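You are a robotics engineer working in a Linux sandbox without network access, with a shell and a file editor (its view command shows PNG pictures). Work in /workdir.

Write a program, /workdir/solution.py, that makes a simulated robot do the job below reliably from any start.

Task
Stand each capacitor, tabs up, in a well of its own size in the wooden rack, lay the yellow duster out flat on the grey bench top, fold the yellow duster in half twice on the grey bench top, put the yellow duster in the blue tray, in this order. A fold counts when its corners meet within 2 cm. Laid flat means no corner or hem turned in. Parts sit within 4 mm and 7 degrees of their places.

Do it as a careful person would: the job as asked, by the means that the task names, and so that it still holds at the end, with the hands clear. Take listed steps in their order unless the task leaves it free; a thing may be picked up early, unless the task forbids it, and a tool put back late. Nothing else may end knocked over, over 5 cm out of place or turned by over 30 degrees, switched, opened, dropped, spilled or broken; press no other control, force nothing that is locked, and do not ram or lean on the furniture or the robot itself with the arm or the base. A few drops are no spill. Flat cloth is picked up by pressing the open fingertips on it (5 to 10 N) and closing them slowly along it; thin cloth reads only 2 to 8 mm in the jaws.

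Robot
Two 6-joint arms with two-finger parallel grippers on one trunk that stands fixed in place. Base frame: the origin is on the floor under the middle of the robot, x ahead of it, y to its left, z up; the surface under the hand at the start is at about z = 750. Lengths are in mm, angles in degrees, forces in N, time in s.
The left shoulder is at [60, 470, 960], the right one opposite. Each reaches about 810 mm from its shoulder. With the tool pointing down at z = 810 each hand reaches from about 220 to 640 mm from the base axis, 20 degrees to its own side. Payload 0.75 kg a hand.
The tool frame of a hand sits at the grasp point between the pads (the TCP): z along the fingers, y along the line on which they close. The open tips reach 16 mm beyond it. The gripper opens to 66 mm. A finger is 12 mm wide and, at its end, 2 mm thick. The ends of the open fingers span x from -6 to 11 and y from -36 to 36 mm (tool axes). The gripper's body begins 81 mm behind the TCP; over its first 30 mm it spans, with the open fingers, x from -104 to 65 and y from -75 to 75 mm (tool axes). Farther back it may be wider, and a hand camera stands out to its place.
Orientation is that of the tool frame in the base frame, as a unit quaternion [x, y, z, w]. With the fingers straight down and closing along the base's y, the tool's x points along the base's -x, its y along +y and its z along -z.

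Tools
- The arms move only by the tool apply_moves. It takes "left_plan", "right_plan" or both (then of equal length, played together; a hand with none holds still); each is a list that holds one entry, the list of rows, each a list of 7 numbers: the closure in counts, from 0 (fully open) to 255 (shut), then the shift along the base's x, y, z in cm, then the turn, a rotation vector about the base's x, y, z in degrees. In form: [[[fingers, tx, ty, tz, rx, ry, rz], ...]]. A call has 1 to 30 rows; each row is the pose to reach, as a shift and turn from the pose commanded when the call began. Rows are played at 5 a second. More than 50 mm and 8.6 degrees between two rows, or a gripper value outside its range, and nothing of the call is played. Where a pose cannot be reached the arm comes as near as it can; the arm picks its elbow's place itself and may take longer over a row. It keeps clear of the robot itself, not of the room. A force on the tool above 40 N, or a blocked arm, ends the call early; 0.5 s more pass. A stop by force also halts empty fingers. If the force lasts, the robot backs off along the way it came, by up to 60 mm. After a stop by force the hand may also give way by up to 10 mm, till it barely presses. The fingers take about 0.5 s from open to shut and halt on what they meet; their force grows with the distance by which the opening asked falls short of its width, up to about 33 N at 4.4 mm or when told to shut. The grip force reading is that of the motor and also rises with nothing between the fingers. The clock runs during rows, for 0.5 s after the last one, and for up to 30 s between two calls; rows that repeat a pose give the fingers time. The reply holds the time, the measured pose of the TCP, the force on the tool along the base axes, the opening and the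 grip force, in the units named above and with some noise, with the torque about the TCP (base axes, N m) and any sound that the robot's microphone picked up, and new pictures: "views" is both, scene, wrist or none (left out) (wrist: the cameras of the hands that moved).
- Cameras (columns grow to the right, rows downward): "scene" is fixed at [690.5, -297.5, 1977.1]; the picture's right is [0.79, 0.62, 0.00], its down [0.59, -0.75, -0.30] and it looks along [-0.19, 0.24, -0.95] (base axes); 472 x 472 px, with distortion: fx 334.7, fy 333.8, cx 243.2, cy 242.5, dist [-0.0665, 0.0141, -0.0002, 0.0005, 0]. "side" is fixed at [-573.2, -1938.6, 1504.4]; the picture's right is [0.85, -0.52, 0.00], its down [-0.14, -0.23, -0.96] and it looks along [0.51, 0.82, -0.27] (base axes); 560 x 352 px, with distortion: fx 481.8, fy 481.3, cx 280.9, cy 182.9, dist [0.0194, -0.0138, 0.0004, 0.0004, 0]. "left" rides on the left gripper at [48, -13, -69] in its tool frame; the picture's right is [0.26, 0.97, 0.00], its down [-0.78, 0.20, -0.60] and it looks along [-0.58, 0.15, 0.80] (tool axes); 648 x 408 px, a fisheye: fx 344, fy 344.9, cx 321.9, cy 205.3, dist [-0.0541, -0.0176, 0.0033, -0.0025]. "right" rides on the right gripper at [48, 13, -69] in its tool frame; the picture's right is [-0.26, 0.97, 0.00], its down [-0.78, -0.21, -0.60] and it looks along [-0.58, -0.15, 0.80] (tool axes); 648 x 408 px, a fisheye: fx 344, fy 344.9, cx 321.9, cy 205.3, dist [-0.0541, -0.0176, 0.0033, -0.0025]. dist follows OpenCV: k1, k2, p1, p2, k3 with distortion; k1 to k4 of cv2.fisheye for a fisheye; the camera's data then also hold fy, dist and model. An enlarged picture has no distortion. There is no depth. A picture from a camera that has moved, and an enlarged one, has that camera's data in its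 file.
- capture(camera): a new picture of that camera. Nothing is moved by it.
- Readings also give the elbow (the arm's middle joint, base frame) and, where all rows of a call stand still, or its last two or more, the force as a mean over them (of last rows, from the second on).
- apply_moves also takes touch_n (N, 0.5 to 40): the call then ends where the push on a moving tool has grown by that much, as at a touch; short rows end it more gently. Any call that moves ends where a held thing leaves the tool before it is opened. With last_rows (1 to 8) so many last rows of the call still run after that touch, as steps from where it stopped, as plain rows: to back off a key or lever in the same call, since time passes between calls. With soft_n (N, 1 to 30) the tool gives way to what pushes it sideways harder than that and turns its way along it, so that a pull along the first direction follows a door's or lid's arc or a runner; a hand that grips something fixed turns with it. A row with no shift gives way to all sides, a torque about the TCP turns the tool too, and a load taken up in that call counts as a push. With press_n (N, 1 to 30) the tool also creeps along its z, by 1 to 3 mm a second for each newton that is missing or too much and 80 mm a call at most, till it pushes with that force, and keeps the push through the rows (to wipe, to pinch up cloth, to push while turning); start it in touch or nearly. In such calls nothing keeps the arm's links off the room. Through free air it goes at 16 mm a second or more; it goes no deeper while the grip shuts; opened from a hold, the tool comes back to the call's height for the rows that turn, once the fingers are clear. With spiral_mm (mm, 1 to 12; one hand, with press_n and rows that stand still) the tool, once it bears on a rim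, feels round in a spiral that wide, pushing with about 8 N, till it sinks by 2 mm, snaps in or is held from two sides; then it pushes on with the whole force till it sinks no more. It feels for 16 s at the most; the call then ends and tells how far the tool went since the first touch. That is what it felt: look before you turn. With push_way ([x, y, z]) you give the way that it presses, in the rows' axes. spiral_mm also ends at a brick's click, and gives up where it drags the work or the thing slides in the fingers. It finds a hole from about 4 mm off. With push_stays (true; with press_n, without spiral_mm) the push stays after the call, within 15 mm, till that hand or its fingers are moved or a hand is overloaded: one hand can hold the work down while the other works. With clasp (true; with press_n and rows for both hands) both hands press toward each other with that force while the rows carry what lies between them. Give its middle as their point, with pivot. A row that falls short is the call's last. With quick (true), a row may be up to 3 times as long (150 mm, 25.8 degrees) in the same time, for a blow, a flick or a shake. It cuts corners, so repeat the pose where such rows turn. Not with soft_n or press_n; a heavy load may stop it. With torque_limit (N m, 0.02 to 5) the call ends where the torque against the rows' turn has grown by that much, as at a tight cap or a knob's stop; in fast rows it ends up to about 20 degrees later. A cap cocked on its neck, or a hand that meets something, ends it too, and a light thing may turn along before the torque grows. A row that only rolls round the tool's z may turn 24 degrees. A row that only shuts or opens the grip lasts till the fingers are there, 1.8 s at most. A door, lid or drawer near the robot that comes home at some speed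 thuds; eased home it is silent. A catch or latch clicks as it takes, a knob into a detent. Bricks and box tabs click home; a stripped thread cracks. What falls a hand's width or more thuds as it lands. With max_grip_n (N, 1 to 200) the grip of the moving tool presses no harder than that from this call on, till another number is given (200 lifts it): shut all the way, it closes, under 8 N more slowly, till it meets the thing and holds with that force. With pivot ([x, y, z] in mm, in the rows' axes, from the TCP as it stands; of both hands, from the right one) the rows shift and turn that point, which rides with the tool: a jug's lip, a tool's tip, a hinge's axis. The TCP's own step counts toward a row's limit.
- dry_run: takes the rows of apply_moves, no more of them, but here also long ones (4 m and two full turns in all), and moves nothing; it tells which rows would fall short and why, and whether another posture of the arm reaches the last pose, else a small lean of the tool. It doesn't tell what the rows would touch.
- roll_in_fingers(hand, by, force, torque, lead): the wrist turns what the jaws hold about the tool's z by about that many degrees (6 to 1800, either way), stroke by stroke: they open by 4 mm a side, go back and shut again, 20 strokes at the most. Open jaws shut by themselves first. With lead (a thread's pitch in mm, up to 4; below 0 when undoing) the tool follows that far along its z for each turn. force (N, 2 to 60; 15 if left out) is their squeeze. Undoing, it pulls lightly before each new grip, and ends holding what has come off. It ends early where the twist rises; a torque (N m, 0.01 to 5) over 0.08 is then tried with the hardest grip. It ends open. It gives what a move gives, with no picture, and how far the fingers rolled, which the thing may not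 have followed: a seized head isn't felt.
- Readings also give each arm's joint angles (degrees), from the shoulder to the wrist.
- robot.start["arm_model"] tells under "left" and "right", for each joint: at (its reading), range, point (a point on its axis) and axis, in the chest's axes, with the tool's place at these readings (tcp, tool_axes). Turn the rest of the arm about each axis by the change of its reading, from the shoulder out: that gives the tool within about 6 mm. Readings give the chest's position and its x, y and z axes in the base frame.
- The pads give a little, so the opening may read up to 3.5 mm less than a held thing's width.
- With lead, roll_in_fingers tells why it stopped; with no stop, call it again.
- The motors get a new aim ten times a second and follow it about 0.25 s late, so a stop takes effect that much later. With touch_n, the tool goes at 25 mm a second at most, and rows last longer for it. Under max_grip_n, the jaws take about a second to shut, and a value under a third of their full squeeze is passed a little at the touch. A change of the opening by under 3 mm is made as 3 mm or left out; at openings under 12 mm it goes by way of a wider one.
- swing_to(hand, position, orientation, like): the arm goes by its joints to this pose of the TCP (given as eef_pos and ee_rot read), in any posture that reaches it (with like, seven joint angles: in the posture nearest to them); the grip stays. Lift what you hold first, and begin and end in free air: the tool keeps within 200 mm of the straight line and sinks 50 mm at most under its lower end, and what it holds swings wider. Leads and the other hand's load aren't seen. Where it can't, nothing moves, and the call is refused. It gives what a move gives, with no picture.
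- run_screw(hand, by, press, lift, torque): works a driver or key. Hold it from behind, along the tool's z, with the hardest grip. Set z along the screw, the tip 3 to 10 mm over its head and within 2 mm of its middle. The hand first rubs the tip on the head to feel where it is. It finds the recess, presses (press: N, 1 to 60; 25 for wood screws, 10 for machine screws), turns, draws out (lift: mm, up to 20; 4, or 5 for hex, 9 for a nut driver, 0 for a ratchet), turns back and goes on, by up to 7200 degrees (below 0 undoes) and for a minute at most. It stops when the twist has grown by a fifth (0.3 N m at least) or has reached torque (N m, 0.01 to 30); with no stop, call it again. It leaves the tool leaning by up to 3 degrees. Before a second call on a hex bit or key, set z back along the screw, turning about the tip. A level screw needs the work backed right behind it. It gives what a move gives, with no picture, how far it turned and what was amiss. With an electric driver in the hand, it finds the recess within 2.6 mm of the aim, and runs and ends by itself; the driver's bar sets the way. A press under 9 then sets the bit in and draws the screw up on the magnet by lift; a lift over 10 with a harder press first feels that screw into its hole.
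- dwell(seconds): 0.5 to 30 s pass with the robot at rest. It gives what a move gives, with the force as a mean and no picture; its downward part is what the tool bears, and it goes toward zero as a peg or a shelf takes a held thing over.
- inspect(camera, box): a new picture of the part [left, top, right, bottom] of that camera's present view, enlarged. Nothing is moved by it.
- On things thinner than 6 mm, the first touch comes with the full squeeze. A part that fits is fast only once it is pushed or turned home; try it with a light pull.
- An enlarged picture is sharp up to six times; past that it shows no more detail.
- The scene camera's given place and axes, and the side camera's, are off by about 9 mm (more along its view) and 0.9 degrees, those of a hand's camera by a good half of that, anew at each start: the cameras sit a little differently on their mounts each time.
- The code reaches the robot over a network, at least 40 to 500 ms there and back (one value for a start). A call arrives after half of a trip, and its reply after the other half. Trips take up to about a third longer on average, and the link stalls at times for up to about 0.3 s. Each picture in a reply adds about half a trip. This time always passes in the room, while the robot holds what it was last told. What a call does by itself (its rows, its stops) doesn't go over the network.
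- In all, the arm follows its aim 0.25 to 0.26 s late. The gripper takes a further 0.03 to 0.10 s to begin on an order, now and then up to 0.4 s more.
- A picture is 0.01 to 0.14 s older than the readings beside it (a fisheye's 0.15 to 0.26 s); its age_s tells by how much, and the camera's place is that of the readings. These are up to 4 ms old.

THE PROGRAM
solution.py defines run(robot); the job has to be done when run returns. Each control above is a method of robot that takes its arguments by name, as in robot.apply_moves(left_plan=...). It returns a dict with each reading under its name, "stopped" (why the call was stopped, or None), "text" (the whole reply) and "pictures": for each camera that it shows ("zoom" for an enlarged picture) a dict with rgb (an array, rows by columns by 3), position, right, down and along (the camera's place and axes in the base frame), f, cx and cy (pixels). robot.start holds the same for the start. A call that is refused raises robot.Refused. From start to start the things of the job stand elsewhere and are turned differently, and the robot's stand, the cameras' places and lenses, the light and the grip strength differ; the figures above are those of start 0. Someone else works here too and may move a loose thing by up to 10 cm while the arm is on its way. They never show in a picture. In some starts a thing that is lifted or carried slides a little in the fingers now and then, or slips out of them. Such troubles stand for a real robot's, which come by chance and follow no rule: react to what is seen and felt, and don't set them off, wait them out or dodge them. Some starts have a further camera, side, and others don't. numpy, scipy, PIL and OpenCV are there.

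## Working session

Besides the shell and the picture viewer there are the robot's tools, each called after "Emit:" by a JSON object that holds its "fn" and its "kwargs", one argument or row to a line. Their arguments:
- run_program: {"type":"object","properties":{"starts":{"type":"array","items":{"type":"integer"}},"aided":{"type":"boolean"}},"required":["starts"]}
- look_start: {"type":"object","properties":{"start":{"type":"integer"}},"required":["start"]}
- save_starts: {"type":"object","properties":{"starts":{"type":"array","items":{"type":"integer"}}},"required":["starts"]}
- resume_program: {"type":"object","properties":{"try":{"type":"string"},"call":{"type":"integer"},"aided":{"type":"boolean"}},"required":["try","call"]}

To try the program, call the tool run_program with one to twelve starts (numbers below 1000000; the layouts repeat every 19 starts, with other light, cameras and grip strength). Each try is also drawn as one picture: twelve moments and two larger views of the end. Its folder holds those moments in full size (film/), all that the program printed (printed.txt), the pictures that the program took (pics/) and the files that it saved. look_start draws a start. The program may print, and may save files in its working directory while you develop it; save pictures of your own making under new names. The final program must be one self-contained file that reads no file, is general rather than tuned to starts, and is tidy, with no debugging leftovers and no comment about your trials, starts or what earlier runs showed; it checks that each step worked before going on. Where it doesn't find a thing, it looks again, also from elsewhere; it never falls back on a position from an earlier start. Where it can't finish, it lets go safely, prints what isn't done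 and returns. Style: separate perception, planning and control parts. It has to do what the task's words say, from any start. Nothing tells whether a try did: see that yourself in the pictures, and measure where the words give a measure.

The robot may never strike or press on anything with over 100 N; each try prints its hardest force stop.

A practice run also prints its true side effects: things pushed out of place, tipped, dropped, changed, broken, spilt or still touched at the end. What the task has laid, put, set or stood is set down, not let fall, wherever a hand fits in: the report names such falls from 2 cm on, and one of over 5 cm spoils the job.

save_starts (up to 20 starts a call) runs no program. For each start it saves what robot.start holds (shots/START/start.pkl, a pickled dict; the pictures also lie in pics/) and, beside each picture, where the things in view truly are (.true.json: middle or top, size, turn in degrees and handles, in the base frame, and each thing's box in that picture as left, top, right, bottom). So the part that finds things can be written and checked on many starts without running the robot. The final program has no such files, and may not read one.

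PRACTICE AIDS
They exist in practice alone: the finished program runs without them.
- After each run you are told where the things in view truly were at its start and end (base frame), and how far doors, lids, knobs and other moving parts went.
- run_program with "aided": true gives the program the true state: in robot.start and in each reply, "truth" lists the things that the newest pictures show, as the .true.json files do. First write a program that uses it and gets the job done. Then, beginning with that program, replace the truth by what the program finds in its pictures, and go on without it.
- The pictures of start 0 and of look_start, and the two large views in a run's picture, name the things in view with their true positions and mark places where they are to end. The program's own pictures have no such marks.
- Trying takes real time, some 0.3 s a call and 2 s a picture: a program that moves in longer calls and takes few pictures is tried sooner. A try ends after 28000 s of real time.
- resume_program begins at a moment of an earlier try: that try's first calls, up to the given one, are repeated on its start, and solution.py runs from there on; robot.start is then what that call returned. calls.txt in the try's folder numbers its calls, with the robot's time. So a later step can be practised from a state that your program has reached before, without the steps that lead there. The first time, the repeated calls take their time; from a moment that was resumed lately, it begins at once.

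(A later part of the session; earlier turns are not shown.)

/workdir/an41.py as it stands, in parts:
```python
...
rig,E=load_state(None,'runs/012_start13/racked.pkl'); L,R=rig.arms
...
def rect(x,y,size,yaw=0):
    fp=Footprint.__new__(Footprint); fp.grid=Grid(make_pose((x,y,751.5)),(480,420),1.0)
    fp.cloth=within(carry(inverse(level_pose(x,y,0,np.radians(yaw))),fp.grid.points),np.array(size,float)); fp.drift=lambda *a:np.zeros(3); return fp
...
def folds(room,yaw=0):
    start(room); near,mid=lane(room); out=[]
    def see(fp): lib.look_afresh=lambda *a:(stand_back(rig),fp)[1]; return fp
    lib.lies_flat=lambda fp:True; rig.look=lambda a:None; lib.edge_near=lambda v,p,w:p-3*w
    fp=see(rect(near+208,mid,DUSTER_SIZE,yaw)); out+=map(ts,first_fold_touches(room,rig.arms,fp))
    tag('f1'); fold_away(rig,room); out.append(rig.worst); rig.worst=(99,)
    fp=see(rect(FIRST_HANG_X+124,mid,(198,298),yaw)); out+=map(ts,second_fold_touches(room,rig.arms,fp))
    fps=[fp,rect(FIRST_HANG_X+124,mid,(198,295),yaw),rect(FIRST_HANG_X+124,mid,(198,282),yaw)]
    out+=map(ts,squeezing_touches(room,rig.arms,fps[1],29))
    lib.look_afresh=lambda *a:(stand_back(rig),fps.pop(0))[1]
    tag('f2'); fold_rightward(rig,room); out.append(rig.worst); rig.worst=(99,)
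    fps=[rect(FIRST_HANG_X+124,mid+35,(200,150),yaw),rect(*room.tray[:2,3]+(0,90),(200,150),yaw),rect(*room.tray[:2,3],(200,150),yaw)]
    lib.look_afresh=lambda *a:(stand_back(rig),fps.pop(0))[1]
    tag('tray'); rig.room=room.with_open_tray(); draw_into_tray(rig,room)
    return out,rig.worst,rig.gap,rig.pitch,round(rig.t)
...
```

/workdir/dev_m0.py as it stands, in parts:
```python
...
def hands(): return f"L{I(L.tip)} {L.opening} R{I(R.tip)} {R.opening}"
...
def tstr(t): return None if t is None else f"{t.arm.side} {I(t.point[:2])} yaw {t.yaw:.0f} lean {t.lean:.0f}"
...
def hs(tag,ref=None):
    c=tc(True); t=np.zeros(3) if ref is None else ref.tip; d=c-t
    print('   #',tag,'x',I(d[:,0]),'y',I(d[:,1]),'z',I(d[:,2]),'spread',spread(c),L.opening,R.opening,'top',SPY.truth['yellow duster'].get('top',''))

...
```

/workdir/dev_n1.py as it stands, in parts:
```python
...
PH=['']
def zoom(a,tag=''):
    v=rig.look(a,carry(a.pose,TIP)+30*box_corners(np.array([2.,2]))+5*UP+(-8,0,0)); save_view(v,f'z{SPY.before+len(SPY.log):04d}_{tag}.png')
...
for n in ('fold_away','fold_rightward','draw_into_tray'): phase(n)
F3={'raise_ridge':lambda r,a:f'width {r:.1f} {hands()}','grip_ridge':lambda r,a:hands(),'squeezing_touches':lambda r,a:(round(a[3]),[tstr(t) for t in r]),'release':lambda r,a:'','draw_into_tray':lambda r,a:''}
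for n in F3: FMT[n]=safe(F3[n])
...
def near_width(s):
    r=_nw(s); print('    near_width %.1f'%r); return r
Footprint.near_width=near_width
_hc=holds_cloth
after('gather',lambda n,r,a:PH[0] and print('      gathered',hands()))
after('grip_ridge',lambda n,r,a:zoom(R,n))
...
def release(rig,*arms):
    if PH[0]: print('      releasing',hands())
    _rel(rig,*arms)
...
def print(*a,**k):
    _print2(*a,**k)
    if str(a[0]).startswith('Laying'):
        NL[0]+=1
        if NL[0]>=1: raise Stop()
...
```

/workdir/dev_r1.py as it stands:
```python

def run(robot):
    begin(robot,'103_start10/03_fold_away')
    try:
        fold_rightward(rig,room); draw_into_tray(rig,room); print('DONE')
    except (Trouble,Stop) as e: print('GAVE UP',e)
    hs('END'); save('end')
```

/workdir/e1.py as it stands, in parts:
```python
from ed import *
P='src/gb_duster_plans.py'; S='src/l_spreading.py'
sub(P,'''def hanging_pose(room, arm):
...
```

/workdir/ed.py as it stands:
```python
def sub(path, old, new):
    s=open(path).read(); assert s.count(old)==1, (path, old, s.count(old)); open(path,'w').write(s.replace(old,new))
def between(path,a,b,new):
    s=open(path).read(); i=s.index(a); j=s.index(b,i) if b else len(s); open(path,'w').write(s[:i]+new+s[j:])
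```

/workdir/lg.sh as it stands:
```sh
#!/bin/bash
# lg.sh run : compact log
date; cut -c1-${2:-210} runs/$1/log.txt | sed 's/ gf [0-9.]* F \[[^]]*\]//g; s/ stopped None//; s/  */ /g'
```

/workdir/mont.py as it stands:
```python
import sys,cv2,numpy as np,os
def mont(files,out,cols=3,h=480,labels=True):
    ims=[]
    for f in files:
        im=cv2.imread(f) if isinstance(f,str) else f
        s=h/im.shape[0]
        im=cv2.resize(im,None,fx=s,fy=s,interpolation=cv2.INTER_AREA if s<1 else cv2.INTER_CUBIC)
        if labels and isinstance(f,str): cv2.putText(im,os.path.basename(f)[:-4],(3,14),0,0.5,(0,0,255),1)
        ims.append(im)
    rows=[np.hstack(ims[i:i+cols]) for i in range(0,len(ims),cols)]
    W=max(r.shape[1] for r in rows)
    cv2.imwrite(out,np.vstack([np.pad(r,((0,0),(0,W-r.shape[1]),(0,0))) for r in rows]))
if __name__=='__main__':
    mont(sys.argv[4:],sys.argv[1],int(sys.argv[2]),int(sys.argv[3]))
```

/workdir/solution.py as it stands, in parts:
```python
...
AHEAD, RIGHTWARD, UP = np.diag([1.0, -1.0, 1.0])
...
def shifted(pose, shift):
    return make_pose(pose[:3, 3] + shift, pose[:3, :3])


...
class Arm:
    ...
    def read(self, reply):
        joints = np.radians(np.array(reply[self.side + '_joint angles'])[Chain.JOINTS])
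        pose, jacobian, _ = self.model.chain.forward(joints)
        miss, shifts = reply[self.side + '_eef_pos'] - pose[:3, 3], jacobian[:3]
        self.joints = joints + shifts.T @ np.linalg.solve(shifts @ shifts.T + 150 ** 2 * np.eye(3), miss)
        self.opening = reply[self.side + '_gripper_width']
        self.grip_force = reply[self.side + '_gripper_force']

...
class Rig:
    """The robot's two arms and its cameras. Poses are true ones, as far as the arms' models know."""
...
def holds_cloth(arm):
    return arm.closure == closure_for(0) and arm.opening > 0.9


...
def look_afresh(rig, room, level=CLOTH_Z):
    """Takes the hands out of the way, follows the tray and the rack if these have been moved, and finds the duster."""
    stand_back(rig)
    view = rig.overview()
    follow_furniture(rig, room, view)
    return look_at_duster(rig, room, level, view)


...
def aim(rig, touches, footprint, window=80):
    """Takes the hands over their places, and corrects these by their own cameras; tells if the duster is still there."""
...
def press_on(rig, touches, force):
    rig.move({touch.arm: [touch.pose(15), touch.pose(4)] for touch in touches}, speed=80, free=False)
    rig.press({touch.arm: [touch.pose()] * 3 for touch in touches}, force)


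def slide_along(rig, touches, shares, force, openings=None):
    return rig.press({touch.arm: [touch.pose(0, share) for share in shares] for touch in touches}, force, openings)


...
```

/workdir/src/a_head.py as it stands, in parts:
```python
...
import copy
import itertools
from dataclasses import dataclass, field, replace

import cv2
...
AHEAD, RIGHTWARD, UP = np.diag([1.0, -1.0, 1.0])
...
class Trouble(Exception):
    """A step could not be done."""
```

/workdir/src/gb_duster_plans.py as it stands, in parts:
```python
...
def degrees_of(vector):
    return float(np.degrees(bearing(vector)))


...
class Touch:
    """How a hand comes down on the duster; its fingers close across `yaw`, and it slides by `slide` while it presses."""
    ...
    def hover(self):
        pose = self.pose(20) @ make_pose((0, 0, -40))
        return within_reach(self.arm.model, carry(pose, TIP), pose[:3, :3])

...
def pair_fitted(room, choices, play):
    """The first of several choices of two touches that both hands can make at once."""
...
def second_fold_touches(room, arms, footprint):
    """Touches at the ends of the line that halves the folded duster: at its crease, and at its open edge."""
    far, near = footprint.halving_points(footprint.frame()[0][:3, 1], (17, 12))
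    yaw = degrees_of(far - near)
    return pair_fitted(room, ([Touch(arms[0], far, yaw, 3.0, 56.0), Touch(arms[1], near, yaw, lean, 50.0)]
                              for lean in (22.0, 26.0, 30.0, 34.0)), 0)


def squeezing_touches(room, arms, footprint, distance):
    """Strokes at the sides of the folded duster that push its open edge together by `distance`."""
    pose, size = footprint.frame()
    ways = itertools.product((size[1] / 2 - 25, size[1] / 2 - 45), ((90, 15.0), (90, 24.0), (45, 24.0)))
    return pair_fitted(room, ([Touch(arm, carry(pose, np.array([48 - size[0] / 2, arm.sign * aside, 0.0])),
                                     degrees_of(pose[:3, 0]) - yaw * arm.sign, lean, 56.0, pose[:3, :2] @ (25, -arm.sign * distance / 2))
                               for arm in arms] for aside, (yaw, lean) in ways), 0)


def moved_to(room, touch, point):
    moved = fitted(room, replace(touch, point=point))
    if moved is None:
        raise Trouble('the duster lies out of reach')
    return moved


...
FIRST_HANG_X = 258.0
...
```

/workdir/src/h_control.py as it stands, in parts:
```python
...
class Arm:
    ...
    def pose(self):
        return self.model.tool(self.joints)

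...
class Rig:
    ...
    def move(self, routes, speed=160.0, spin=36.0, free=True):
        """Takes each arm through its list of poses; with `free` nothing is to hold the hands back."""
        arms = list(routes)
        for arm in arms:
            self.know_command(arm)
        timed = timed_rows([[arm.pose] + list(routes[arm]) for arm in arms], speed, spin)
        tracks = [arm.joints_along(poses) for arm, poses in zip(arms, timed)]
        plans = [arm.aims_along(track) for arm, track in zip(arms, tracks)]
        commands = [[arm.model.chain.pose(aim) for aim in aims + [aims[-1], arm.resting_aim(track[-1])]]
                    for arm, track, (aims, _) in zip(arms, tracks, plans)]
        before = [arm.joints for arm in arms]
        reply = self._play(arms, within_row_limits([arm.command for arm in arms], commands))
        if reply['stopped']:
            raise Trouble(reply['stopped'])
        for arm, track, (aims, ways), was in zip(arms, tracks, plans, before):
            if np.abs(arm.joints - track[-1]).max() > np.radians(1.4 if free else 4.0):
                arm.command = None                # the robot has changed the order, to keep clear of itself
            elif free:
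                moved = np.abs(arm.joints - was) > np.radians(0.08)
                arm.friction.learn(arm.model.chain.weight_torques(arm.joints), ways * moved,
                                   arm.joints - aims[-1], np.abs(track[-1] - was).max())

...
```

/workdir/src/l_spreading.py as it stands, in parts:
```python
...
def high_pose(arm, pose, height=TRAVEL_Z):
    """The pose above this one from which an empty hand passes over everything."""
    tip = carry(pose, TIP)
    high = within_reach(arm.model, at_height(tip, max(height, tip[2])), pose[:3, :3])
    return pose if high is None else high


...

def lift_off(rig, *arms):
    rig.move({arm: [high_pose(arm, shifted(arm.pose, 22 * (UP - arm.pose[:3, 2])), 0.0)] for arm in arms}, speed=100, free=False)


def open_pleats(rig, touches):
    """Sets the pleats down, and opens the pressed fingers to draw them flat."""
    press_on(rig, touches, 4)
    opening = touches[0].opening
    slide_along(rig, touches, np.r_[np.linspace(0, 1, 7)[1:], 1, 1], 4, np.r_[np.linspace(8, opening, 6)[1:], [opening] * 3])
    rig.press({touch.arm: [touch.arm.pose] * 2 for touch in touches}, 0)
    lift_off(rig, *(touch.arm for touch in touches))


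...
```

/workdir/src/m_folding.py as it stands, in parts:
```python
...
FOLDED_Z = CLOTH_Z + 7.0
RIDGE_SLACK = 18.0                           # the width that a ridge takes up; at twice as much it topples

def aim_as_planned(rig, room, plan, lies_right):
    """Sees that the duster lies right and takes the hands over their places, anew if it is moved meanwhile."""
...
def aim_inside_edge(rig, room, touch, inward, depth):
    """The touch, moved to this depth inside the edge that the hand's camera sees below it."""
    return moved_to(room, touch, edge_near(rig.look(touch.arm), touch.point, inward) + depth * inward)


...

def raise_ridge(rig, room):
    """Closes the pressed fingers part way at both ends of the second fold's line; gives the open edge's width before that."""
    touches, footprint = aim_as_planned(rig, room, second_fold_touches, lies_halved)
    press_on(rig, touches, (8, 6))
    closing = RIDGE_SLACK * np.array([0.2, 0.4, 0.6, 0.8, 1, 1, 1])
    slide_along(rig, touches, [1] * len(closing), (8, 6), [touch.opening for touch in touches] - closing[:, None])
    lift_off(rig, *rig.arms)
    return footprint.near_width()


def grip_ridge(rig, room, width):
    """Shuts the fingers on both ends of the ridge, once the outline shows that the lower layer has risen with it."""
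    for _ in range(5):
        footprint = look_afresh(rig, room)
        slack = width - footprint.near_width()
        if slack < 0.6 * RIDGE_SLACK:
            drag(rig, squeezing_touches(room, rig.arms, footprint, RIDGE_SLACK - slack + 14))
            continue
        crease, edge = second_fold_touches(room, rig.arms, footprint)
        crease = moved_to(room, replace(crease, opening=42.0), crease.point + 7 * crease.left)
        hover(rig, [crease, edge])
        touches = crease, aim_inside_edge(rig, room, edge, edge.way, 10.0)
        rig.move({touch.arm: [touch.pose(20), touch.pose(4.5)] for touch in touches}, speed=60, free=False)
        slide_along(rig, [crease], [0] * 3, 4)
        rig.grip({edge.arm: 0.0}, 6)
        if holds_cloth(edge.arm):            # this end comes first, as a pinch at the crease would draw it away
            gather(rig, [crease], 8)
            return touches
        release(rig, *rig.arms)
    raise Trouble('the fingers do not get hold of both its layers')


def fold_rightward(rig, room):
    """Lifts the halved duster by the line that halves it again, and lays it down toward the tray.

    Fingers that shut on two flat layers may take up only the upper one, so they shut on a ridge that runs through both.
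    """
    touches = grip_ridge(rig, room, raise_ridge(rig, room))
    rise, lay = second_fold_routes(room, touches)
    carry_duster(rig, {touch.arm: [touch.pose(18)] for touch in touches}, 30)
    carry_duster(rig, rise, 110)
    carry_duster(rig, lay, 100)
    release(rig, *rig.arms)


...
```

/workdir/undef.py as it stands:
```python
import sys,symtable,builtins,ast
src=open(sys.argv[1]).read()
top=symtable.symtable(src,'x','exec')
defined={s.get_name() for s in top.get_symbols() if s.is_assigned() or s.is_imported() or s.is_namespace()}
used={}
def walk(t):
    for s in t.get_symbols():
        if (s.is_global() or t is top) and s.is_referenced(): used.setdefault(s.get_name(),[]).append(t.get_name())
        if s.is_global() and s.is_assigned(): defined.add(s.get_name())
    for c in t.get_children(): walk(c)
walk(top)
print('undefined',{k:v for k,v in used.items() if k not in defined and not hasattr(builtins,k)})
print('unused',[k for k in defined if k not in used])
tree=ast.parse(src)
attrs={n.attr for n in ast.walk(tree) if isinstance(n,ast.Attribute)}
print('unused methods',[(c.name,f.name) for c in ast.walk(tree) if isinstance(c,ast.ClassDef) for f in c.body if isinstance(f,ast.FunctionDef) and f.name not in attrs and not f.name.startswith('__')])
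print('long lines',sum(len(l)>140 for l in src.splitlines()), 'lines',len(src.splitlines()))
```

```bash
cd /workdir && python3 - <<'E'
from ed import *
sub('src/a_head.py','''    """A step could not be done."""
''','''    """A step could not be done."""


class Slip(Trouble):
    """A move ended because what was between the fingers has left them."""
''')
sub('src/a_head.py',"import itertools\n","import itertools\nfrom contextlib import suppress\n")
sub('src/h_control.py',"            raise Trouble(reply['stopped'])","            raise (Slip if 'left the tool' in reply['stopped'] else Trouble)(reply['stopped'])")
between('src/l_spreading.py','def lift_off','def open_pleats','''def lift_off(rig, *arms):
    routes = {arm: [high_pose(arm, shifted(arm.pose, 22 * (UP - arm.pose[:3, 2])), 0.0)] for arm in arms}
    for _ in range(3):
        with suppress(Slip):                 # the cloth is meant to stay behind
            return rig.move(routes, speed=100, free=False)


''')
E
python3 build.py dev_m0.py dev_n1.py dev_r1.py; python3 undef.py solution.py
```

```text
undefined {}
unused ['P', 'run', '_hc', '_U']
unused methods [('_P', 'reducer_override')]
long lines 11 lines 3250
```

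Emit:
{"fn": "resume_program", "kwargs": {
  "try": "103_start10",
  "call": 360,
  "aided": true
}}

```text
start 10: the program ran to its end; ended at 691 s after 35 calls; force stops 0; side effects: none; picture: runs/115_start10/film.png
truly, at the start (base frame, mm): wooden capacitor rack middle [543.0, 396.0, 764.0], turned -104.0 degrees; blue capacitor middle [366.0, 269.0, 782.0], turned -74.0 degrees; blue capacitor middle [428.0, 604.0, 782.0], turned -96.0 degrees; white capacitor middle [337.0, 369.0, 785.0], turned -73.0 degrees; white capacitor middle [274.0, 465.0, 785.0], turned -102.0 degrees; silver capacitor middle [297.0, 543.0, 789.0], turned -63.0 degrees; silver capacitor middle [408.0, 390.0, 789.0], turned -90.0 degrees; black capacitor middle [343.0, 469.0, 793.0], turned -111.0 degrees; black capacitor middle [289.0, 273.0, 793.0], turned -110.0 degrees; yellow duster middle [381.0, 66.0, 768.0], its own corners [[467.0, 90.0, 751.0], [519.0, 37.0, 763.0], [248.0, 75.0, 752.0], [349.0, 164.0, 751.0]], 26% lying open; grey bench top top [550.0, 115.0, 750.0], turned 90.0 degrees; duster tray top [400.0, -250.0, 754.0], turned -90.0 degrees; blue tray middle [400.0, -250.0, 765.0], turned -90.0 degrees
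truly, at the end (base frame, mm): wooden capacitor rack middle [544.0, 397.0, 764.0], turned -104.0 degrees; blue capacitor middle [600.0, 474.0, 790.0], turned -54.0 degrees; blue capacitor middle [544.0, 488.0, 790.0], turned 35.0 degrees; white capacitor middle [588.0, 421.0, 793.0], turned -73.0 degrees; white capacitor middle [531.0, 435.0, 793.0], turned -103.0 degrees; silver capacitor middle [516.0, 379.0, 797.0], turned -84.0 degrees; silver capacitor middle [573.0, 365.0, 797.0], turned -90.0 degrees; black capacitor middle [557.0, 305.0, 801.0], turned -121.0 degrees; black capacitor middle [501.0, 319.0, 801.0], turned -100.0 degrees; yellow duster middle [419.0, 59.0, 760.0], its own corners [[419.0, 159.0, 751.0], [463.0, 39.0, 751.0], [291.0, 107.0, 751.0], [304.0, 123.0, 751.0]], 31% lying open; grey bench top top [550.0, 115.0, 750.0], turned 90.0 degrees; duster tray top [400.0, -250.0, 754.0], turned -90.0 degrees; blue tray middle [400.0, -250.0, 765.0], turned -90.0 degrees; wire brush middle [330.0, -750.0, 770.0], turned 160.0 degrees
```

```bash
cd /workdir && ./lg.sh 115_start10 260 | tail -n +8; ls runs/115_start10 runs/115_start10/pics | grep -v json | tr '\n' ' '
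```

```text
 aim call 366 t 639.8 (True, ['left [477, 33] yaw -0 lean 12', 'right [304, 34] yaw -0 lean 22'])
 near_width 301.0
 raise_ridge call 372 t 651.1 width 301.0 L[472, 34, 795] 38.5 R[298, 34, 801] 31.4
 follow_furniture call 374 t 655.6 ([400, -248], [541, 400])
 look_at_duster call 375 t 655.6 area 57.2 frame [204, 289] [484, -112]/0.87/1 [287, -108]/0.87/2 [491, 172]/0.79/1 [295, 176]/0.43/4 truth [[299, 178, 751], [289, -102, 751], [287, -104, 759], [293, 172, 751]] spread 282
 near_width 287.0
 second_fold_touches call 375 t 655.6 ['left [473, 31] yaw -1 lean 12', 'right [303, 34] yaw -1 lean 22']
 aim_inside_edge call 377 t 661.0 ('right [303, 34] yaw -1 lean 22', 'right [300, 35] yaw -1 lean 22')
 gathered L[478, 34, 758] 3.0 R[305, 35, 757] 2.2
 grip_ridge call 383 t 672.5 L[478, 34, 758] 3.0 R[305, 35, 757] 2.2
 # fold_rightward x [396, 462, 288, 301] y [160, 48, 136, 174] z [751, 751, 779, 786] spread 208 3.0 2.2 top 
 # fold_rightward x [418, 461, 289, 303] y [161, 41, 109, 126] z [751, 751, 751, 751] spread 185 3.0 2.2 top 
 releasing L[472, 3, 769] 3.0 R[300, 2, 768] 2.2
 release call 391 t 685.8 
STATE 01_fold_rightward call 391 t 685.8 real 91
 follow_furniture call 393 t 690.5 ([400, -248], [541, 400])
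 look_at_duster call 394 t 690.5 area 35.5 frame [256, 188] [282, -20]/0.53/1 [544, 102]/0.03/5 truth [[417, 161, 751], [461, 42, 751], [289, 109, 751], [302, 125, 751]] spread 185
 lies_quartered call 394 t 690.5 False
 draw_into_tray TROUBLE its outline is not as it should be call 394 t 690.5
GAVE UP its outline is not as it should be
 # END x [417, 461, 289, 302] y [161, 42, 109, 125] z [751, 751, 751, 751] spread 185 30.0 30.3 top 
STATE end call 395 t 690.5 real 95
runs/115_start10: 01_fold_rightward.pkl calls.txt end.pkl film film.png log.txt pics printed.txt solution.py z0384_grip_ridge.png  runs/115_start10/pics: 411_scene.png 412_zoom.png 414_left.png 415_right.png 423_scene.png 424_zoom.png 426_right.png 433_zoom.png 436_scene.png 438_scene.png 442_scene.png 443_zoom.png 444_scene.png 
```

```bash
cd /workdir && P=runs/115_start10/pics; Q=runs/113_start10/pics; python3 mont.py v/a.png 3 520 $P/424_zoom.png $P/426_right.png runs/115_start10/z0384_grip_ridge.png $Q/424_zoom.png $Q/426_right.png runs/111_start10/z0393_low.png
```

```text
(no output)
```

View /workdir/v/a.png

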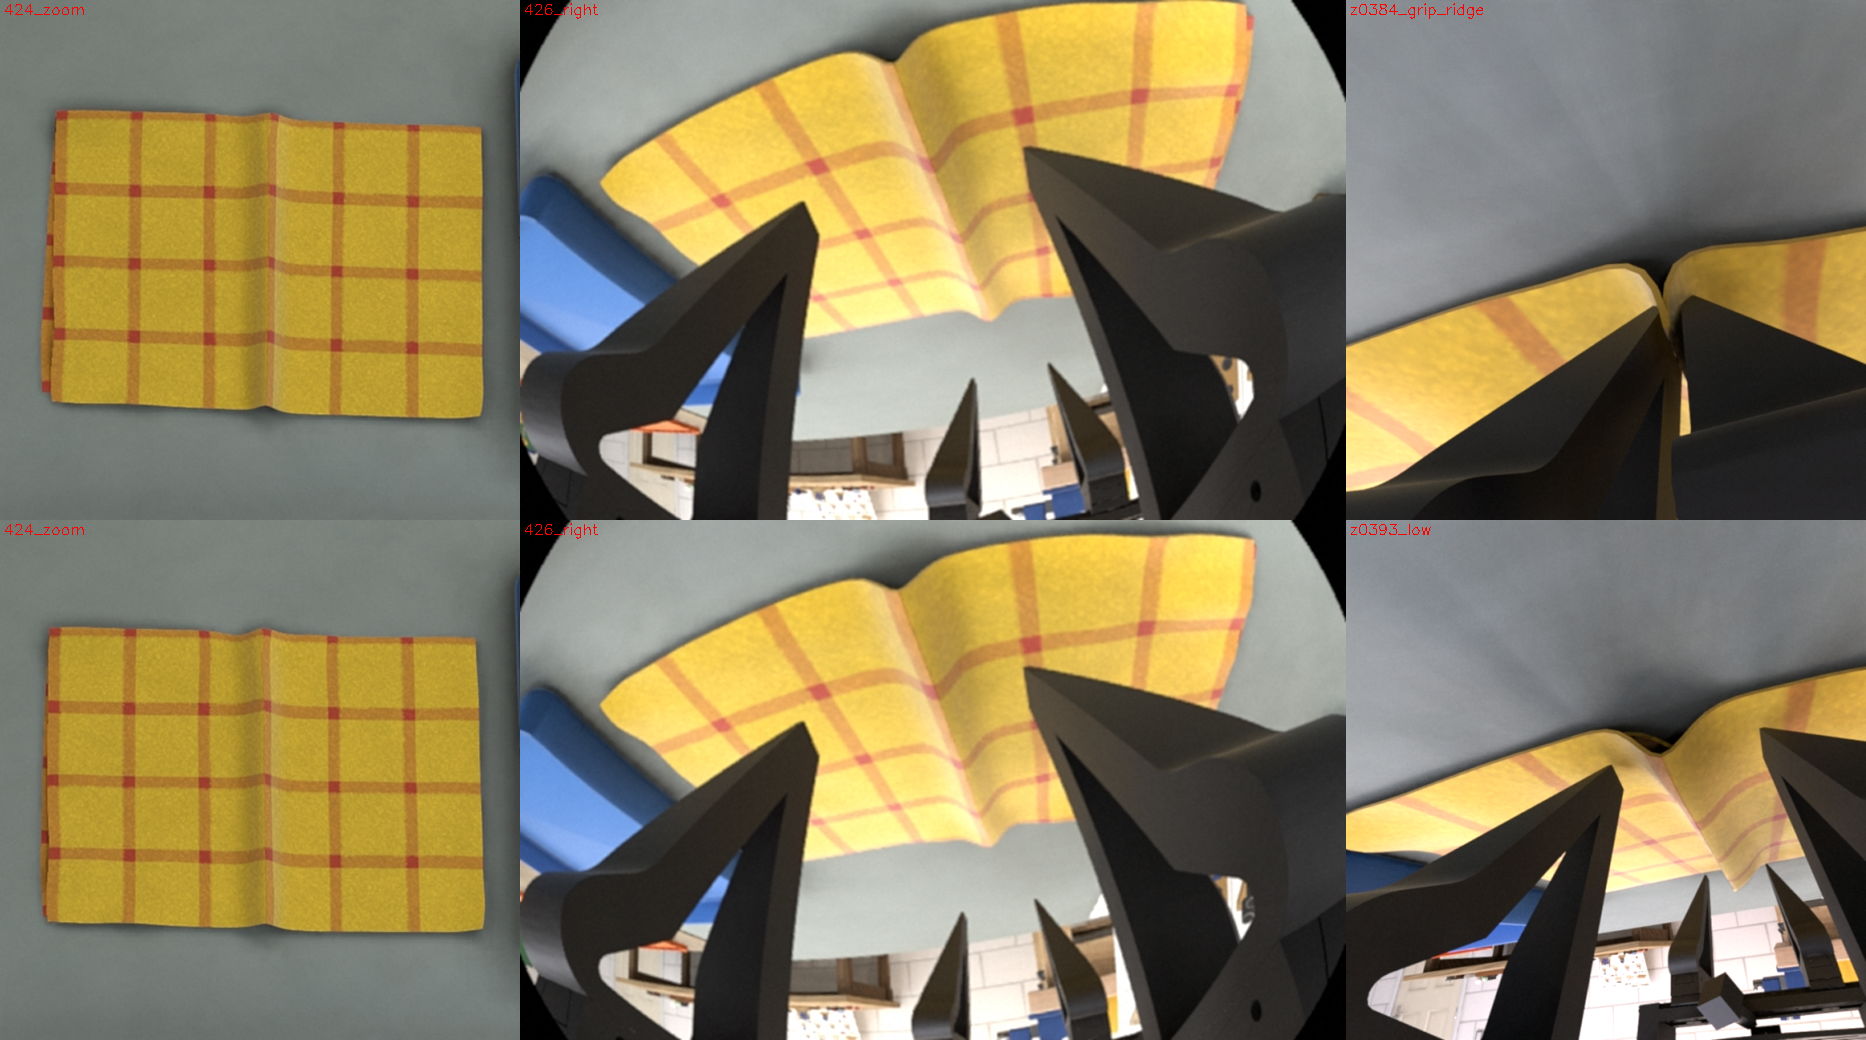

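```bash
cd /workdir && cp src/m_folding.py /tmp/m_folding_115.py && python3 - <<'E'
from ed import *
f='src/m_folding.py'
between(f,'def raise_ridge','def fold_rightward','''def raise_ridge(rig, room):
    """Pushes a ridge up along the second fold's line, in short strokes so that the lower layer follows; gives the footprint."""
    touches, footprint = aim_as_planned(rig, room, second_fold_touches, lies_halved)
    width, wanted = footprint.near_width(), RIDGE_SLACK
    for _ in range(4):
        press_on(rig, touches, (8, 6))
        closing = min(wanted + 3, 16) * np.array([0.2, 0.4, 0.6, 0.8, 1, 1, 1])
        slide_along(rig, touches, [1] * len(closing), (8, 6), [touch.opening for touch in touches] - closing[:, None])
        lift_off(rig, *rig.arms)
        footprint = look_afresh(rig, room)
        wanted = RIDGE_SLACK - width + footprint.near_width()
        if wanted < 5:
            return footprint
        touches = second_fold_touches(room, rig.arms, footprint)
        aim(rig, touches, footprint)
    raise Trouble('its lower layer does not rise')


def grip_ridge(rig, room, footprint):
    """Shuts the fingers on both ends of the ridge, at the height where its flanks are steepest."""
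    for _ in range(3):
        crease, edge = second_fold_touches(room, rig.arms, footprint)
        hover(rig, [crease, edge])
        touches = crease, aim_inside_edge(rig, room, edge, edge.way, 10.0)
        rig.move({touch.arm: [touch.pose(30), touch.pose(9)] for touch in touches}, speed=60)
        rig.grip({edge.arm: 0.0}, 8)
        if holds_cloth(edge.arm):            # this end comes first, as a grip at the crease may draw it away
            rig.grip({crease.arm: 0.0}, 8)
            return touches
        release(rig, *rig.arms)
        footprint = look_afresh(rig, room)
    raise Trouble('the fingers miss the ridge')


''')
sub(f,"RIDGE_SLACK = 18.0                           # the width that a ridge takes up; at twice as much it topples",
"RIDGE_SLACK = 27.0                           # the width that a ridge takes up: enough for steep flanks, too little to topple")
sub(f,"touch.pose(18)","touch.pose(22)")
f='src/gb_duster_plans.py'
sub(f,"""    yaw = degrees_of(far - near)
    return pair_fitted(room, ([Touch(arms[0], far, yaw, 3.0, 56.0), Touch(arms[1], near, yaw, lean, 50.0)]""",
"""    far = far - 6 * RIGHTWARD                # the left hand can't tilt at this end, so its lower half lands short
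    yaw = degrees_of(far - near)
    return pair_fitted(room, ([Touch(arms[0], far, yaw, 3.0, 64.0), Touch(arms[1], near, yaw, lean, 64.0)]""")
s=open('dev_n1.py').read()
s=s.replace("'raise_ridge':lambda r,a:f'width {r:.1f} {hands()}'","'raise_ridge':lambda r,a:''")
s=s.replace("_hc=holds_cloth\n","""_grip=Rig.grip
def grip(s,o,*a,**k):
    if PH[0]=='fold_rightward' and R in o and o[R]==0: zoom(R,'low'); print('      low',hands())
    _grip(s,o,*a,**k)
    if PH[0]=='fold_rightward' and 0 in o.values(): hs('shut')
Rig.grip=grip
""")
open('dev_n1.py','w').write(s)
E
python3 build.py dev_m0.py dev_n1.py dev_r1.py; python3 undef.py solution.py
```

```text
undefined {}
unused ['squeezing_touches', 'P', 'run', '_U']
unused methods [('_P', 'reducer_override')]
long lines 11 lines 3258
```

Emit:
{"fn": "resume_program", "kwargs": {
  "try": "103_start10",
  "call": 360,
  "aided": true
}}

```text
start 10: the program ran to its end; ended at 737 s after 61 calls; force stops 0; side effects: none; picture: runs/116_start10/film.png
truly, at the start (base frame, mm): wooden capacitor rack middle [543.0, 396.0, 764.0], turned -104.0 degrees; blue capacitor middle [366.0, 269.0, 782.0], turned -74.0 degrees; blue capacitor middle [428.0, 604.0, 782.0], turned -96.0 degrees; white capacitor middle [337.0, 369.0, 785.0], turned -73.0 degrees; white capacitor middle [274.0, 465.0, 785.0], turned -102.0 degrees; silver capacitor middle [297.0, 543.0, 789.0], turned -63.0 degrees; silver capacitor middle [408.0, 390.0, 789.0], turned -90.0 degrees; black capacitor middle [343.0, 469.0, 793.0], turned -111.0 degrees; black capacitor middle [289.0, 273.0, 793.0], turned -110.0 degrees; yellow duster middle [381.0, 66.0, 768.0], its own corners [[467.0, 90.0, 751.0], [519.0, 37.0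, 763.0], [248.0, 75.0, 752.0], [349.0, 164.0, 751.0]], 26% lying open; grey bench top top [550.0, 115.0, 750.0], turned 90.0 degrees; duster tray top [400.0, -250.0, 754.0], turned -90.0 degrees; blue tray middle [400.0, -250.0, 765.0], turned -90.0 degrees
truly, at the end (base frame, mm): wooden capacitor rack middle [544.0, 397.0, 764.0], turned -104.0 degrees; blue capacitor middle [600.0, 474.0, 790.0], turned -54.0 degrees; blue capacitor middle [544.0, 488.0, 790.0], turned 35.0 degrees; white capacitor middle [588.0, 421.0, 793.0], turned -73.0 degrees; white capacitor middle [531.0, 435.0, 793.0], turned -103.0 degrees; silver capacitor middle [516.0, 379.0, 797.0], turned -84.0 degrees; silver capacitor middle [573.0, 365.0, 797.0], turned -90.0 degrees; black capacitor middle [557.0, 305.0, 801.0], turned -121.0 degrees; black capacitor middle [501.0, 319.0, 801.0], turned -100.0 degrees; yellow duster middle [392.0, -252.0, 758.0], its own corners [[300.0, -181.0, 757.0], [299.0, -180.0, 755.0], [295.0, -187.0, 755.0], [299.0, -186.0, 759.0]], 26% lying open; grey bench top top [550.0, 115.0, 750.0], turned 90.0 degrees; duster tray top [400.0, -250.0, 754.0], turned -90.0 degrees; blue tray middle [400.0, -250.0, 765.0], turned -90.0 degrees; wire brush middle [330.0, -750.0, 770.0], turned 160.0 degrees
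```

```bash
cd /workdir && ./lg.sh 116_start10 260 | tail -n +8 | grep -v follow_f; ls runs/116_start10 runs/116_start10/pics | grep -v json | tr '\n' ' '
```

```text
 aim call 366 t 639.9 (True, ['left [476, 39] yaw 2 lean 9', 'right [304, 34] yaw 2 lean 22'])
 near_width 301.0
 look_at_duster call 373 t 653.8 area 56.3 frame [204, 285] [292, -112]/0.92/2 [489, -104]/0.89/1 [487, 174]/0.81/1 [289, 170]/0.68/3 truth [[293, 173, 751], [294, -104, 751], [292, -108, 759], [290, 169, 752]] spread 281
 near_width 283.0
 second_fold_touches call 373 t 653.8 ['left [472, 40] yaw 3 lean 9', 'right [302, 30] yaw 3 lean 22']
 drift [ 1. 2. 0.] cost 0.011
 drift [ 2. 0. 0.] cost 0.043
 aim call 376 t 659.4 (True, ['left [474, 42] yaw 3 lean 9', 'right [304, 30] yaw 3 lean 22'])
 look_at_duster call 383 t 673.0 area 54.2 frame [205, 275] [291, -110]/0.94/3 [489, -97]/0.88/2 [479, 171]/0.83/2 [281, 161]/0.63/4 truth [[285, 164, 751], [293, -101, 751], [292, -105, 759], [282, 159, 752]] spread 269
 near_width 272.0
 raise_ridge call 383 t 673.0 
 second_fold_touches call 383 t 673.0 ['left [468, 42] yaw 5 lean 6', 'right [300, 28] yaw 5 lean 22']
 aim_inside_edge call 385 t 678.2 ('right [300, 28] yaw 5 lean 22', 'right [293, 27] yaw 5 lean 22')
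 low L[473, 46, 765] 64.4 R[298, 26, 760] 64.4
 # shut x [281, 291, 288, 277] y [158, -98, -98, 149] z [751, 751, 759, 752] spread 256 64.4 4.1 top 
 # shut x [281, 295, 293, 277] y [159, -98, -98, 150] z [751, 751, 760, 751] spread 257 3.3 4.1 top 
 grip_ridge call 391 t 691.5 L[473, 42, 768] 3.3 R[298, 29, 762] 4.1
 # fold_rightward x [277, 276, 269, 270] y [173, 160, 150, 173] z [772, 772, 779, 790] spread 26 3.3 3.7 top 
 # fold_rightward x [284, 282, 277, 279] y [140, 137, 124, 132] z [751, 751, 751, 754] spread 17 3.7 3.7 top 
 releasing L[465, 3, 764] 3.7 R[297, 3, 768] 3.7
 release call 399 t 704.8 
STATE 01_fold_rightward call 399 t 704.8 real 142
 look_at_duster call 402 t 709.5 area 30.3 frame [204, 155] [478, 132]/0.82/1 [474, -13]/0.68/1 [278, -16]/0.64/2 [282, 139]/0.35/1 truth [[284, 141, 752], [283, 137, 751], [277, 124, 751], [280, 133, 754]] spread 18
 lies_quartered call 402 t 709.5 True
 crease_touch call 402 t 709.5 right [376, -12] yaw 0 lean 5
 aim_inside_edge call 404 t 714.4 ('right [376, -12] yaw 0 lean 5', 'right [376, 0] yaw 0 lean 5')
 pressed L[260, 499, 1025] 29.6 R[375, -2, 754] 26.3
 gathered L[260, 499, 1025] 29.6 R[380, 6, 762] 5.9
 pinch_up call 411 t 725.1 L[260, 499, 1025] 29.6 R[378, 1, 769] 4.1
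 # pinch_up x [284, 282, 276, 281] y [126, 125, 112, 117] z [753, 752, 751, 755] spread 16 29.6 4.1 top 
 # draw_into_tray x [299, 298, 294, 299] y [-179, -178, -186, -184] z [758, 756, 755, 760] spread 9 29.6 4.4 top 
 releasing L[259, 499, 1025] 29.6 R[398, -307, 768] 4.4
 release call 417 t 733.3 
 look_at_duster call 420 t 736.0 area 29.6 frame [201, 153] [300, -332]/0.87/0 [490, -330]/0.78/1 [495, -184]/0.74/3 [294, -180]/0.46/3 truth [[299, -179, 757], [298, -178, 755], [294, -185, 755], [298, -184, 759]] spread 8
 lies_quartered call 420 t 736.0 True
 draw_into_tray call 420 t 736.0 
DONE
 # END x [299, 298, 294, 298] y [-179, -178, -185, -184] z [757, 755, 755, 759] spread 8 29.6 30.3 top 
STATE end call 421 t 736.0 real 199
runs/116_start10: 01_fold_rightward.pkl calls.txt end.pkl film film.png log.txt pics printed.txt solution.py z0387_low.png z0392_grip_ridge.png z0407_press_on.png z0412_pinch_up.png  runs/116_start10/pics: 411_scene.png 412_zoom.png 414_left.png 415_right.png 421_scene.png 422_zoom.png 424_left.png 425_right.png 431_scene.png 432_zoom.png 434_right.png 436_zoom.png 438_scene.png 440_scene.png 441_zoom.png 444_scene.png 446_scene.png 450_scene.png 451_zoom.png 453_right.png 456_zoom.png 461_zoom.png 462_scene.png 464_scene.png 468_scene.png 469_zoom.png 470_scene.png 
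```

```bash
cd /workdir && P=runs/116_start10/pics; python3 mont.py v/a.png 3 480 $P/432_zoom.png runs/116_start10/z0387_low.png $P/451_zoom.png runs/116_start10/z0407_press_on.png runs/116_start10/z0412_pinch_up.png $P/469_zoom.png
```

```text
(no output)
```

View /workdir/v/a.png

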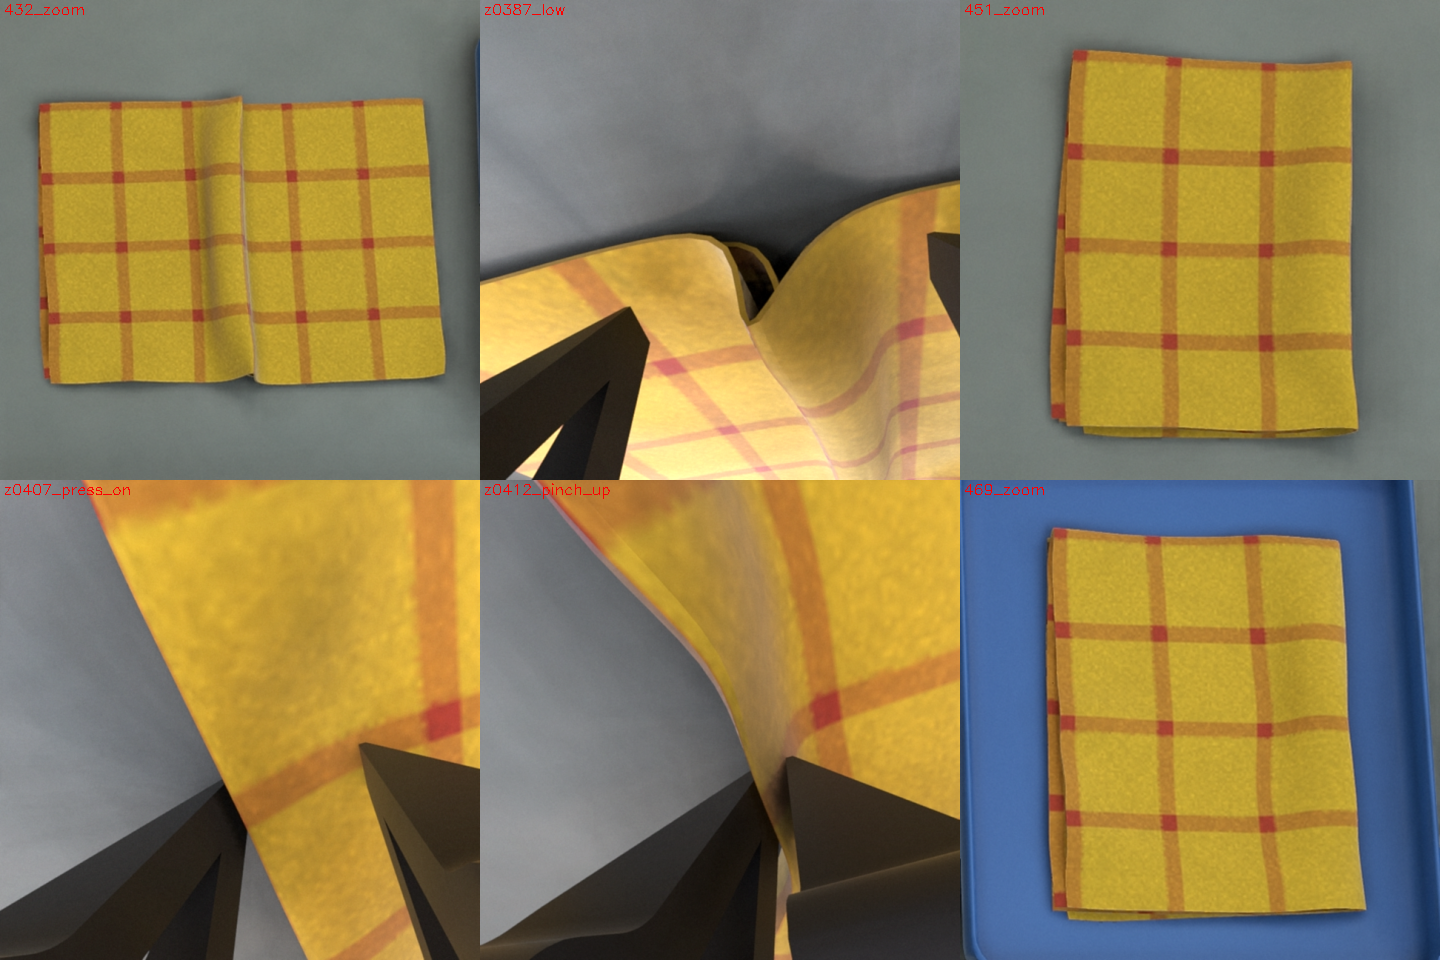

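```bash
cd /workdir && cp src/m_folding.py /tmp/m_folding_116.py && cp src/gb_duster_plans.py /tmp/gb_116.py
python3 - <<'E'
from ed import *
f='src/m_folding.py'
sub(f,"RIDGE_SLACK = 27.0 ","RIDGE_SLACK = 25.0 ")
sub(f,"min(wanted + 3, 16)","min(wanted + 1, 23)")
sub(f,"        crease, edge = second_fold_touches(room, rig.arms, footprint)\n","        crease, edge = ridge_touches(room, rig.arms, footprint)\n")
sub(f,"touch.pose(9)]","touch.pose(11.5)]")
sub(f,"touch.pose(22)","touch.pose(25)")
f='src/gb_duster_plans.py'
sub(f,"far = far - 6 * RIGHTWARD  ","far = far - 4 * RIGHTWARD  ")
between(f,'def squeezing_touches','def moved_to','''def ridge_touches(room, arms, footprint):
    """Grips on the ends of the ridge, tilted to leave more to the right half, which goes round the outside of a bend as it is laid."""
    crease, edge = second_fold_touches(room, arms, footprint)
    return replace(crease, opening=44.0, tilt=-22.0), replace(edge, opening=54.0, tilt=-10.0)


''')
s=open('dev_n1.py').read()
s=s.replace("'squeezing_touches':lambda r,a:(round(a[3]),[tstr(t) for t in r]),","")
open('dev_n1.py','w').write(s)
s=open('an41.py').read()
s=s.replace("""fps=[fp,rect(FIRST_HANG_X+124,mid,(198,295),yaw),rect(FIRST_HANG_X+124,mid,(198,282),yaw)]
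    out+=map(ts,squeezing_touches(room,rig.arms,fps[1],29))""","fps=[fp,rect(FIRST_HANG_X+124,mid,(198,285),yaw),rect(FIRST_HANG_X+120,mid,(198,272),yaw)]")
open('an41.py','w').write(s)
E
python3 build.py dev_m0.py dev_n1.py dev_r1.py; python3 undef.py solution.py;  python3 an41.py f | cut -c 1-20,190-
```

```text
undefined {}
unused ['P', 'run', '_U']
unused methods [('_P', 'reducer_override')]
long lines 10 lines 3255
1 [('l', array([ 4680.]), 1, 22), (7, 'f2', 'right', array([301.,  -0., 768.]))] (12, 'tray', 'right', array([ 450., -312.,  773.])) (13, 'f1') (22, 'tray', 'right') 129
10 [('l', array([ 44.]), 1, 22), (3, 'f2', 'right', array([301.,  -0., 768.]))] (12, 'tray', 'right', array([ 400., -312.,  773.])) (15, 'f2') (22, 'tray', 'right') 129
14 [('l', array([ 46 25.]), 1, 22), (7, 'f2', 'right', array([300.,  -7., 774.]))] (12, 'tray', 'right', array([ 450., -312.,  773.])) (15, 'f2') (22, 'tray', 'right') 129
```

Emit:
{"fn": "resume_program", "kwargs": {
  "try": "103_start10",
  "call": 360,
  "aided": true
}}

```text
start 10: the program ran to its end; ended at 717 s after 53 calls; force stops 0; side effects: none; picture: runs/117_start10/film.png
truly, at the start (base frame, mm): wooden capacitor rack middle [543.0, 396.0, 764.0], turned -104.0 degrees; blue capacitor middle [366.0, 269.0, 782.0], turned -74.0 degrees; blue capacitor middle [428.0, 604.0, 782.0], turned -96.0 degrees; white capacitor middle [337.0, 369.0, 785.0], turned -73.0 degrees; white capacitor middle [274.0, 465.0, 785.0], turned -102.0 degrees; silver capacitor middle [297.0, 543.0, 789.0], turned -63.0 degrees; silver capacitor middle [408.0, 390.0, 789.0], turned -90.0 degrees; black capacitor middle [343.0, 469.0, 793.0], turned -111.0 degrees; black capacitor middle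 [289.0, 273.0, 793.0], turned -110.0 degrees; yellow duster middle [381.0, 66.0, 768.0], its own corners [[467.0, 90.0, 751.0], [519.0, 37.0, 763.0], [248.0, 75.0, 752.0], [349.0, 164.0, 751.0]], 26% lying open; grey bench top top [550.0, 115.0, 750.0], turned 90.0 degrees; duster tray top [400.0, -250.0, 754.0], turned -90.0 degrees; blue tray middle [400.0, -250.0, 765.0], turned -90.0 degrees
truly, at the end (base frame, mm): wooden capacitor rack middle [544.0, 397.0, 764.0], turned -104.0 degrees; blue capacitor middle [600.0, 474.0, 790.0], turned -54.0 degrees; blue capacitor middle [544.0, 488.0, 790.0], turned 35.0 degrees; white capacitor middle [588.0, 421.0, 793.0], turned -73.0 degrees; white capacitor middle [531.0, 435.0, 793.0], turned -103.0 degrees; silver capacitor middle [516.0, 379.0, 797.0], turned -84.0 degrees; silver capacitor middle [573.0, 365.0, 797.0], turned -90.0 degrees; black capacitor middle [557.0, 305.0, 801.0], turned -121.0 degrees; black capacitor middle [501.0, 319.0, 801.0], turned -100.0 degrees; yellow duster middle [396.0, -249.0, 758.0], its own corners [[305.0, -178.0, 757.0], [305.0, -176.0, 755.0], [301.0, -183.0, 755.0], [304.0, -178.0, 759.0]], 26% lying open; grey bench top top [550.0, 115.0, 750.0], turned 90.0 degrees; duster tray top [400.0, -250.0, 754.0], turned -90.0 degrees; blue tray middle [400.0, -250.0, 765.0], turned -90.0 degrees; wire brush middle [330.0, -750.0, 770.0], turned 160.0 degrees
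```

```bash
cd /workdir && ./lg.sh 117_start10 260 | tail -n +8 | grep -v follow_f; ls runs/117_start10 runs/117_start10/pics | grep -E "zoom.png|^z" | tr '\n' ' '
```

```text
 aim call 366 t 639.8 (True, ['left [476, 37] yaw 1 lean 9', 'right [304, 34] yaw 1 lean 22'])
 near_width 301.0
 look_at_duster call 373 t 653.8 area 55.1 frame [204, 278] [291, -106]/0.93/2 [487, -102]/0.87/1 [490, 169]/0.80/1 [291, 170]/0.66/3 truth [[296, 172, 751], [292, -98, 751], [291, -102, 759], [293, 168, 752]] spread 274
 near_width 277.0
 raise_ridge call 373 t 653.8 
 second_fold_touches call 373 t 653.8 ['left [472, 37] yaw 2 lean 9', 'right [304, 32] yaw 2 lean 22']
 aim_inside_edge call 375 t 659.1 ('right [304, 32] yaw 2 lean 22', 'right [298, 32] yaw 2 lean 22')
 low L[475, 37, 763] 43.7 R[302, 33, 765] 54.0
 # shut x [292, 291, 288, 289] y [164, -95, -97, 162] z [751, 751, 758, 752] spread 261 43.7 3.7 top 
 # shut x [294, 293, 291, 292] y [164, -96, -98, 162] z [751, 751, 757, 752] spread 262 3.3 3.7 top 
 grip_ridge call 381 t 668.8 L[476, 37, 764] 3.3 R[302, 33, 766] 3.7
 # fold_rightward x [282, 281, 278, 275] y [172, 155, 142, 174] z [771, 770, 773, 788] spread 35 3.3 3.3 top 
 # fold_rightward x [292, 291, 286, 288] y [142, 141, 131, 136] z [753, 751, 751, 754] spread 13 3.3 3.3 top 
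 releasing L[470, 2, 770] 3.3 R[299, 1, 768] 3.3
 release call 389 t 682.9 
STATE 01_fold_rightward call 389 t 682.9 real 100
 look_at_duster call 392 t 687.6 area 30.4 frame [204, 154] [485, 131]/0.86/1 [480, -16]/0.81/2 [282, -13]/0.68/1 [287, 140]/0.41/3 truth [[292, 142, 753], [291, 141, 751], [286, 131, 751], [288, 136, 754]] spread 13
 lies_quartered call 392 t 687.6 True
 crease_touch call 392 t 687.6 right [380, -13] yaw -1 lean 5
 aim_inside_edge call 394 t 692.2 ('right [380, -13] yaw -1 lean 5', 'right [381, -3] yaw -1 lean 5')
 pressed L[257, 499, 1027] 30.3 R[382, -2, 754] 27.0
 gathered L[257, 499, 1027] 30.3 R[385, 0, 757] 4.4
 pinch_up call 403 t 705.5 L[257, 499, 1027] 30.3 R[385, -3, 766] 4.4
 # pinch_up x [291, 289, 285, 288] y [129, 129, 120, 123] z [753, 751, 751, 754] spread 11 30.3 4.4 top 
 # draw_into_tray x [304, 304, 300, 304] y [-176, -174, -181, -176] z [757, 755, 755, 759] spread 8 30.3 4.4 top 
 releasing L[257, 499, 1027] 30.3 R[400, -308, 764] 4.4
 release call 409 t 713.3 
 look_at_duster call 412 t 716.0 area 29.9 frame [201, 152] [500, -180]/0.87/1 [496, -329]/0.83/2 [302, -328]/0.83/1 [299, -176]/0.70/4 truth [[304, -176, 757], [304, -174, 755], [300, -181, 755], [303, -176, 759]] spread 8
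 lies_quartered call 412 t 716.0 True
 draw_into_tray call 412 t 716.0 
DONE
 # END x [304, 304, 300, 303] y [-176, -174, -181, -176] z [757, 755, 755, 759] spread 8 30.3 30.3 top 
STATE end call 413 t 716.0 real 202
z0377_low.png z0382_grip_ridge.png z0397_press_on.png z0404_pinch_up.png 412_zoom.png 422_zoom.png 426_zoom.png 431_zoom.png 441_zoom.png 446_zoom.png 453_zoom.png 461_zoom.png 
```

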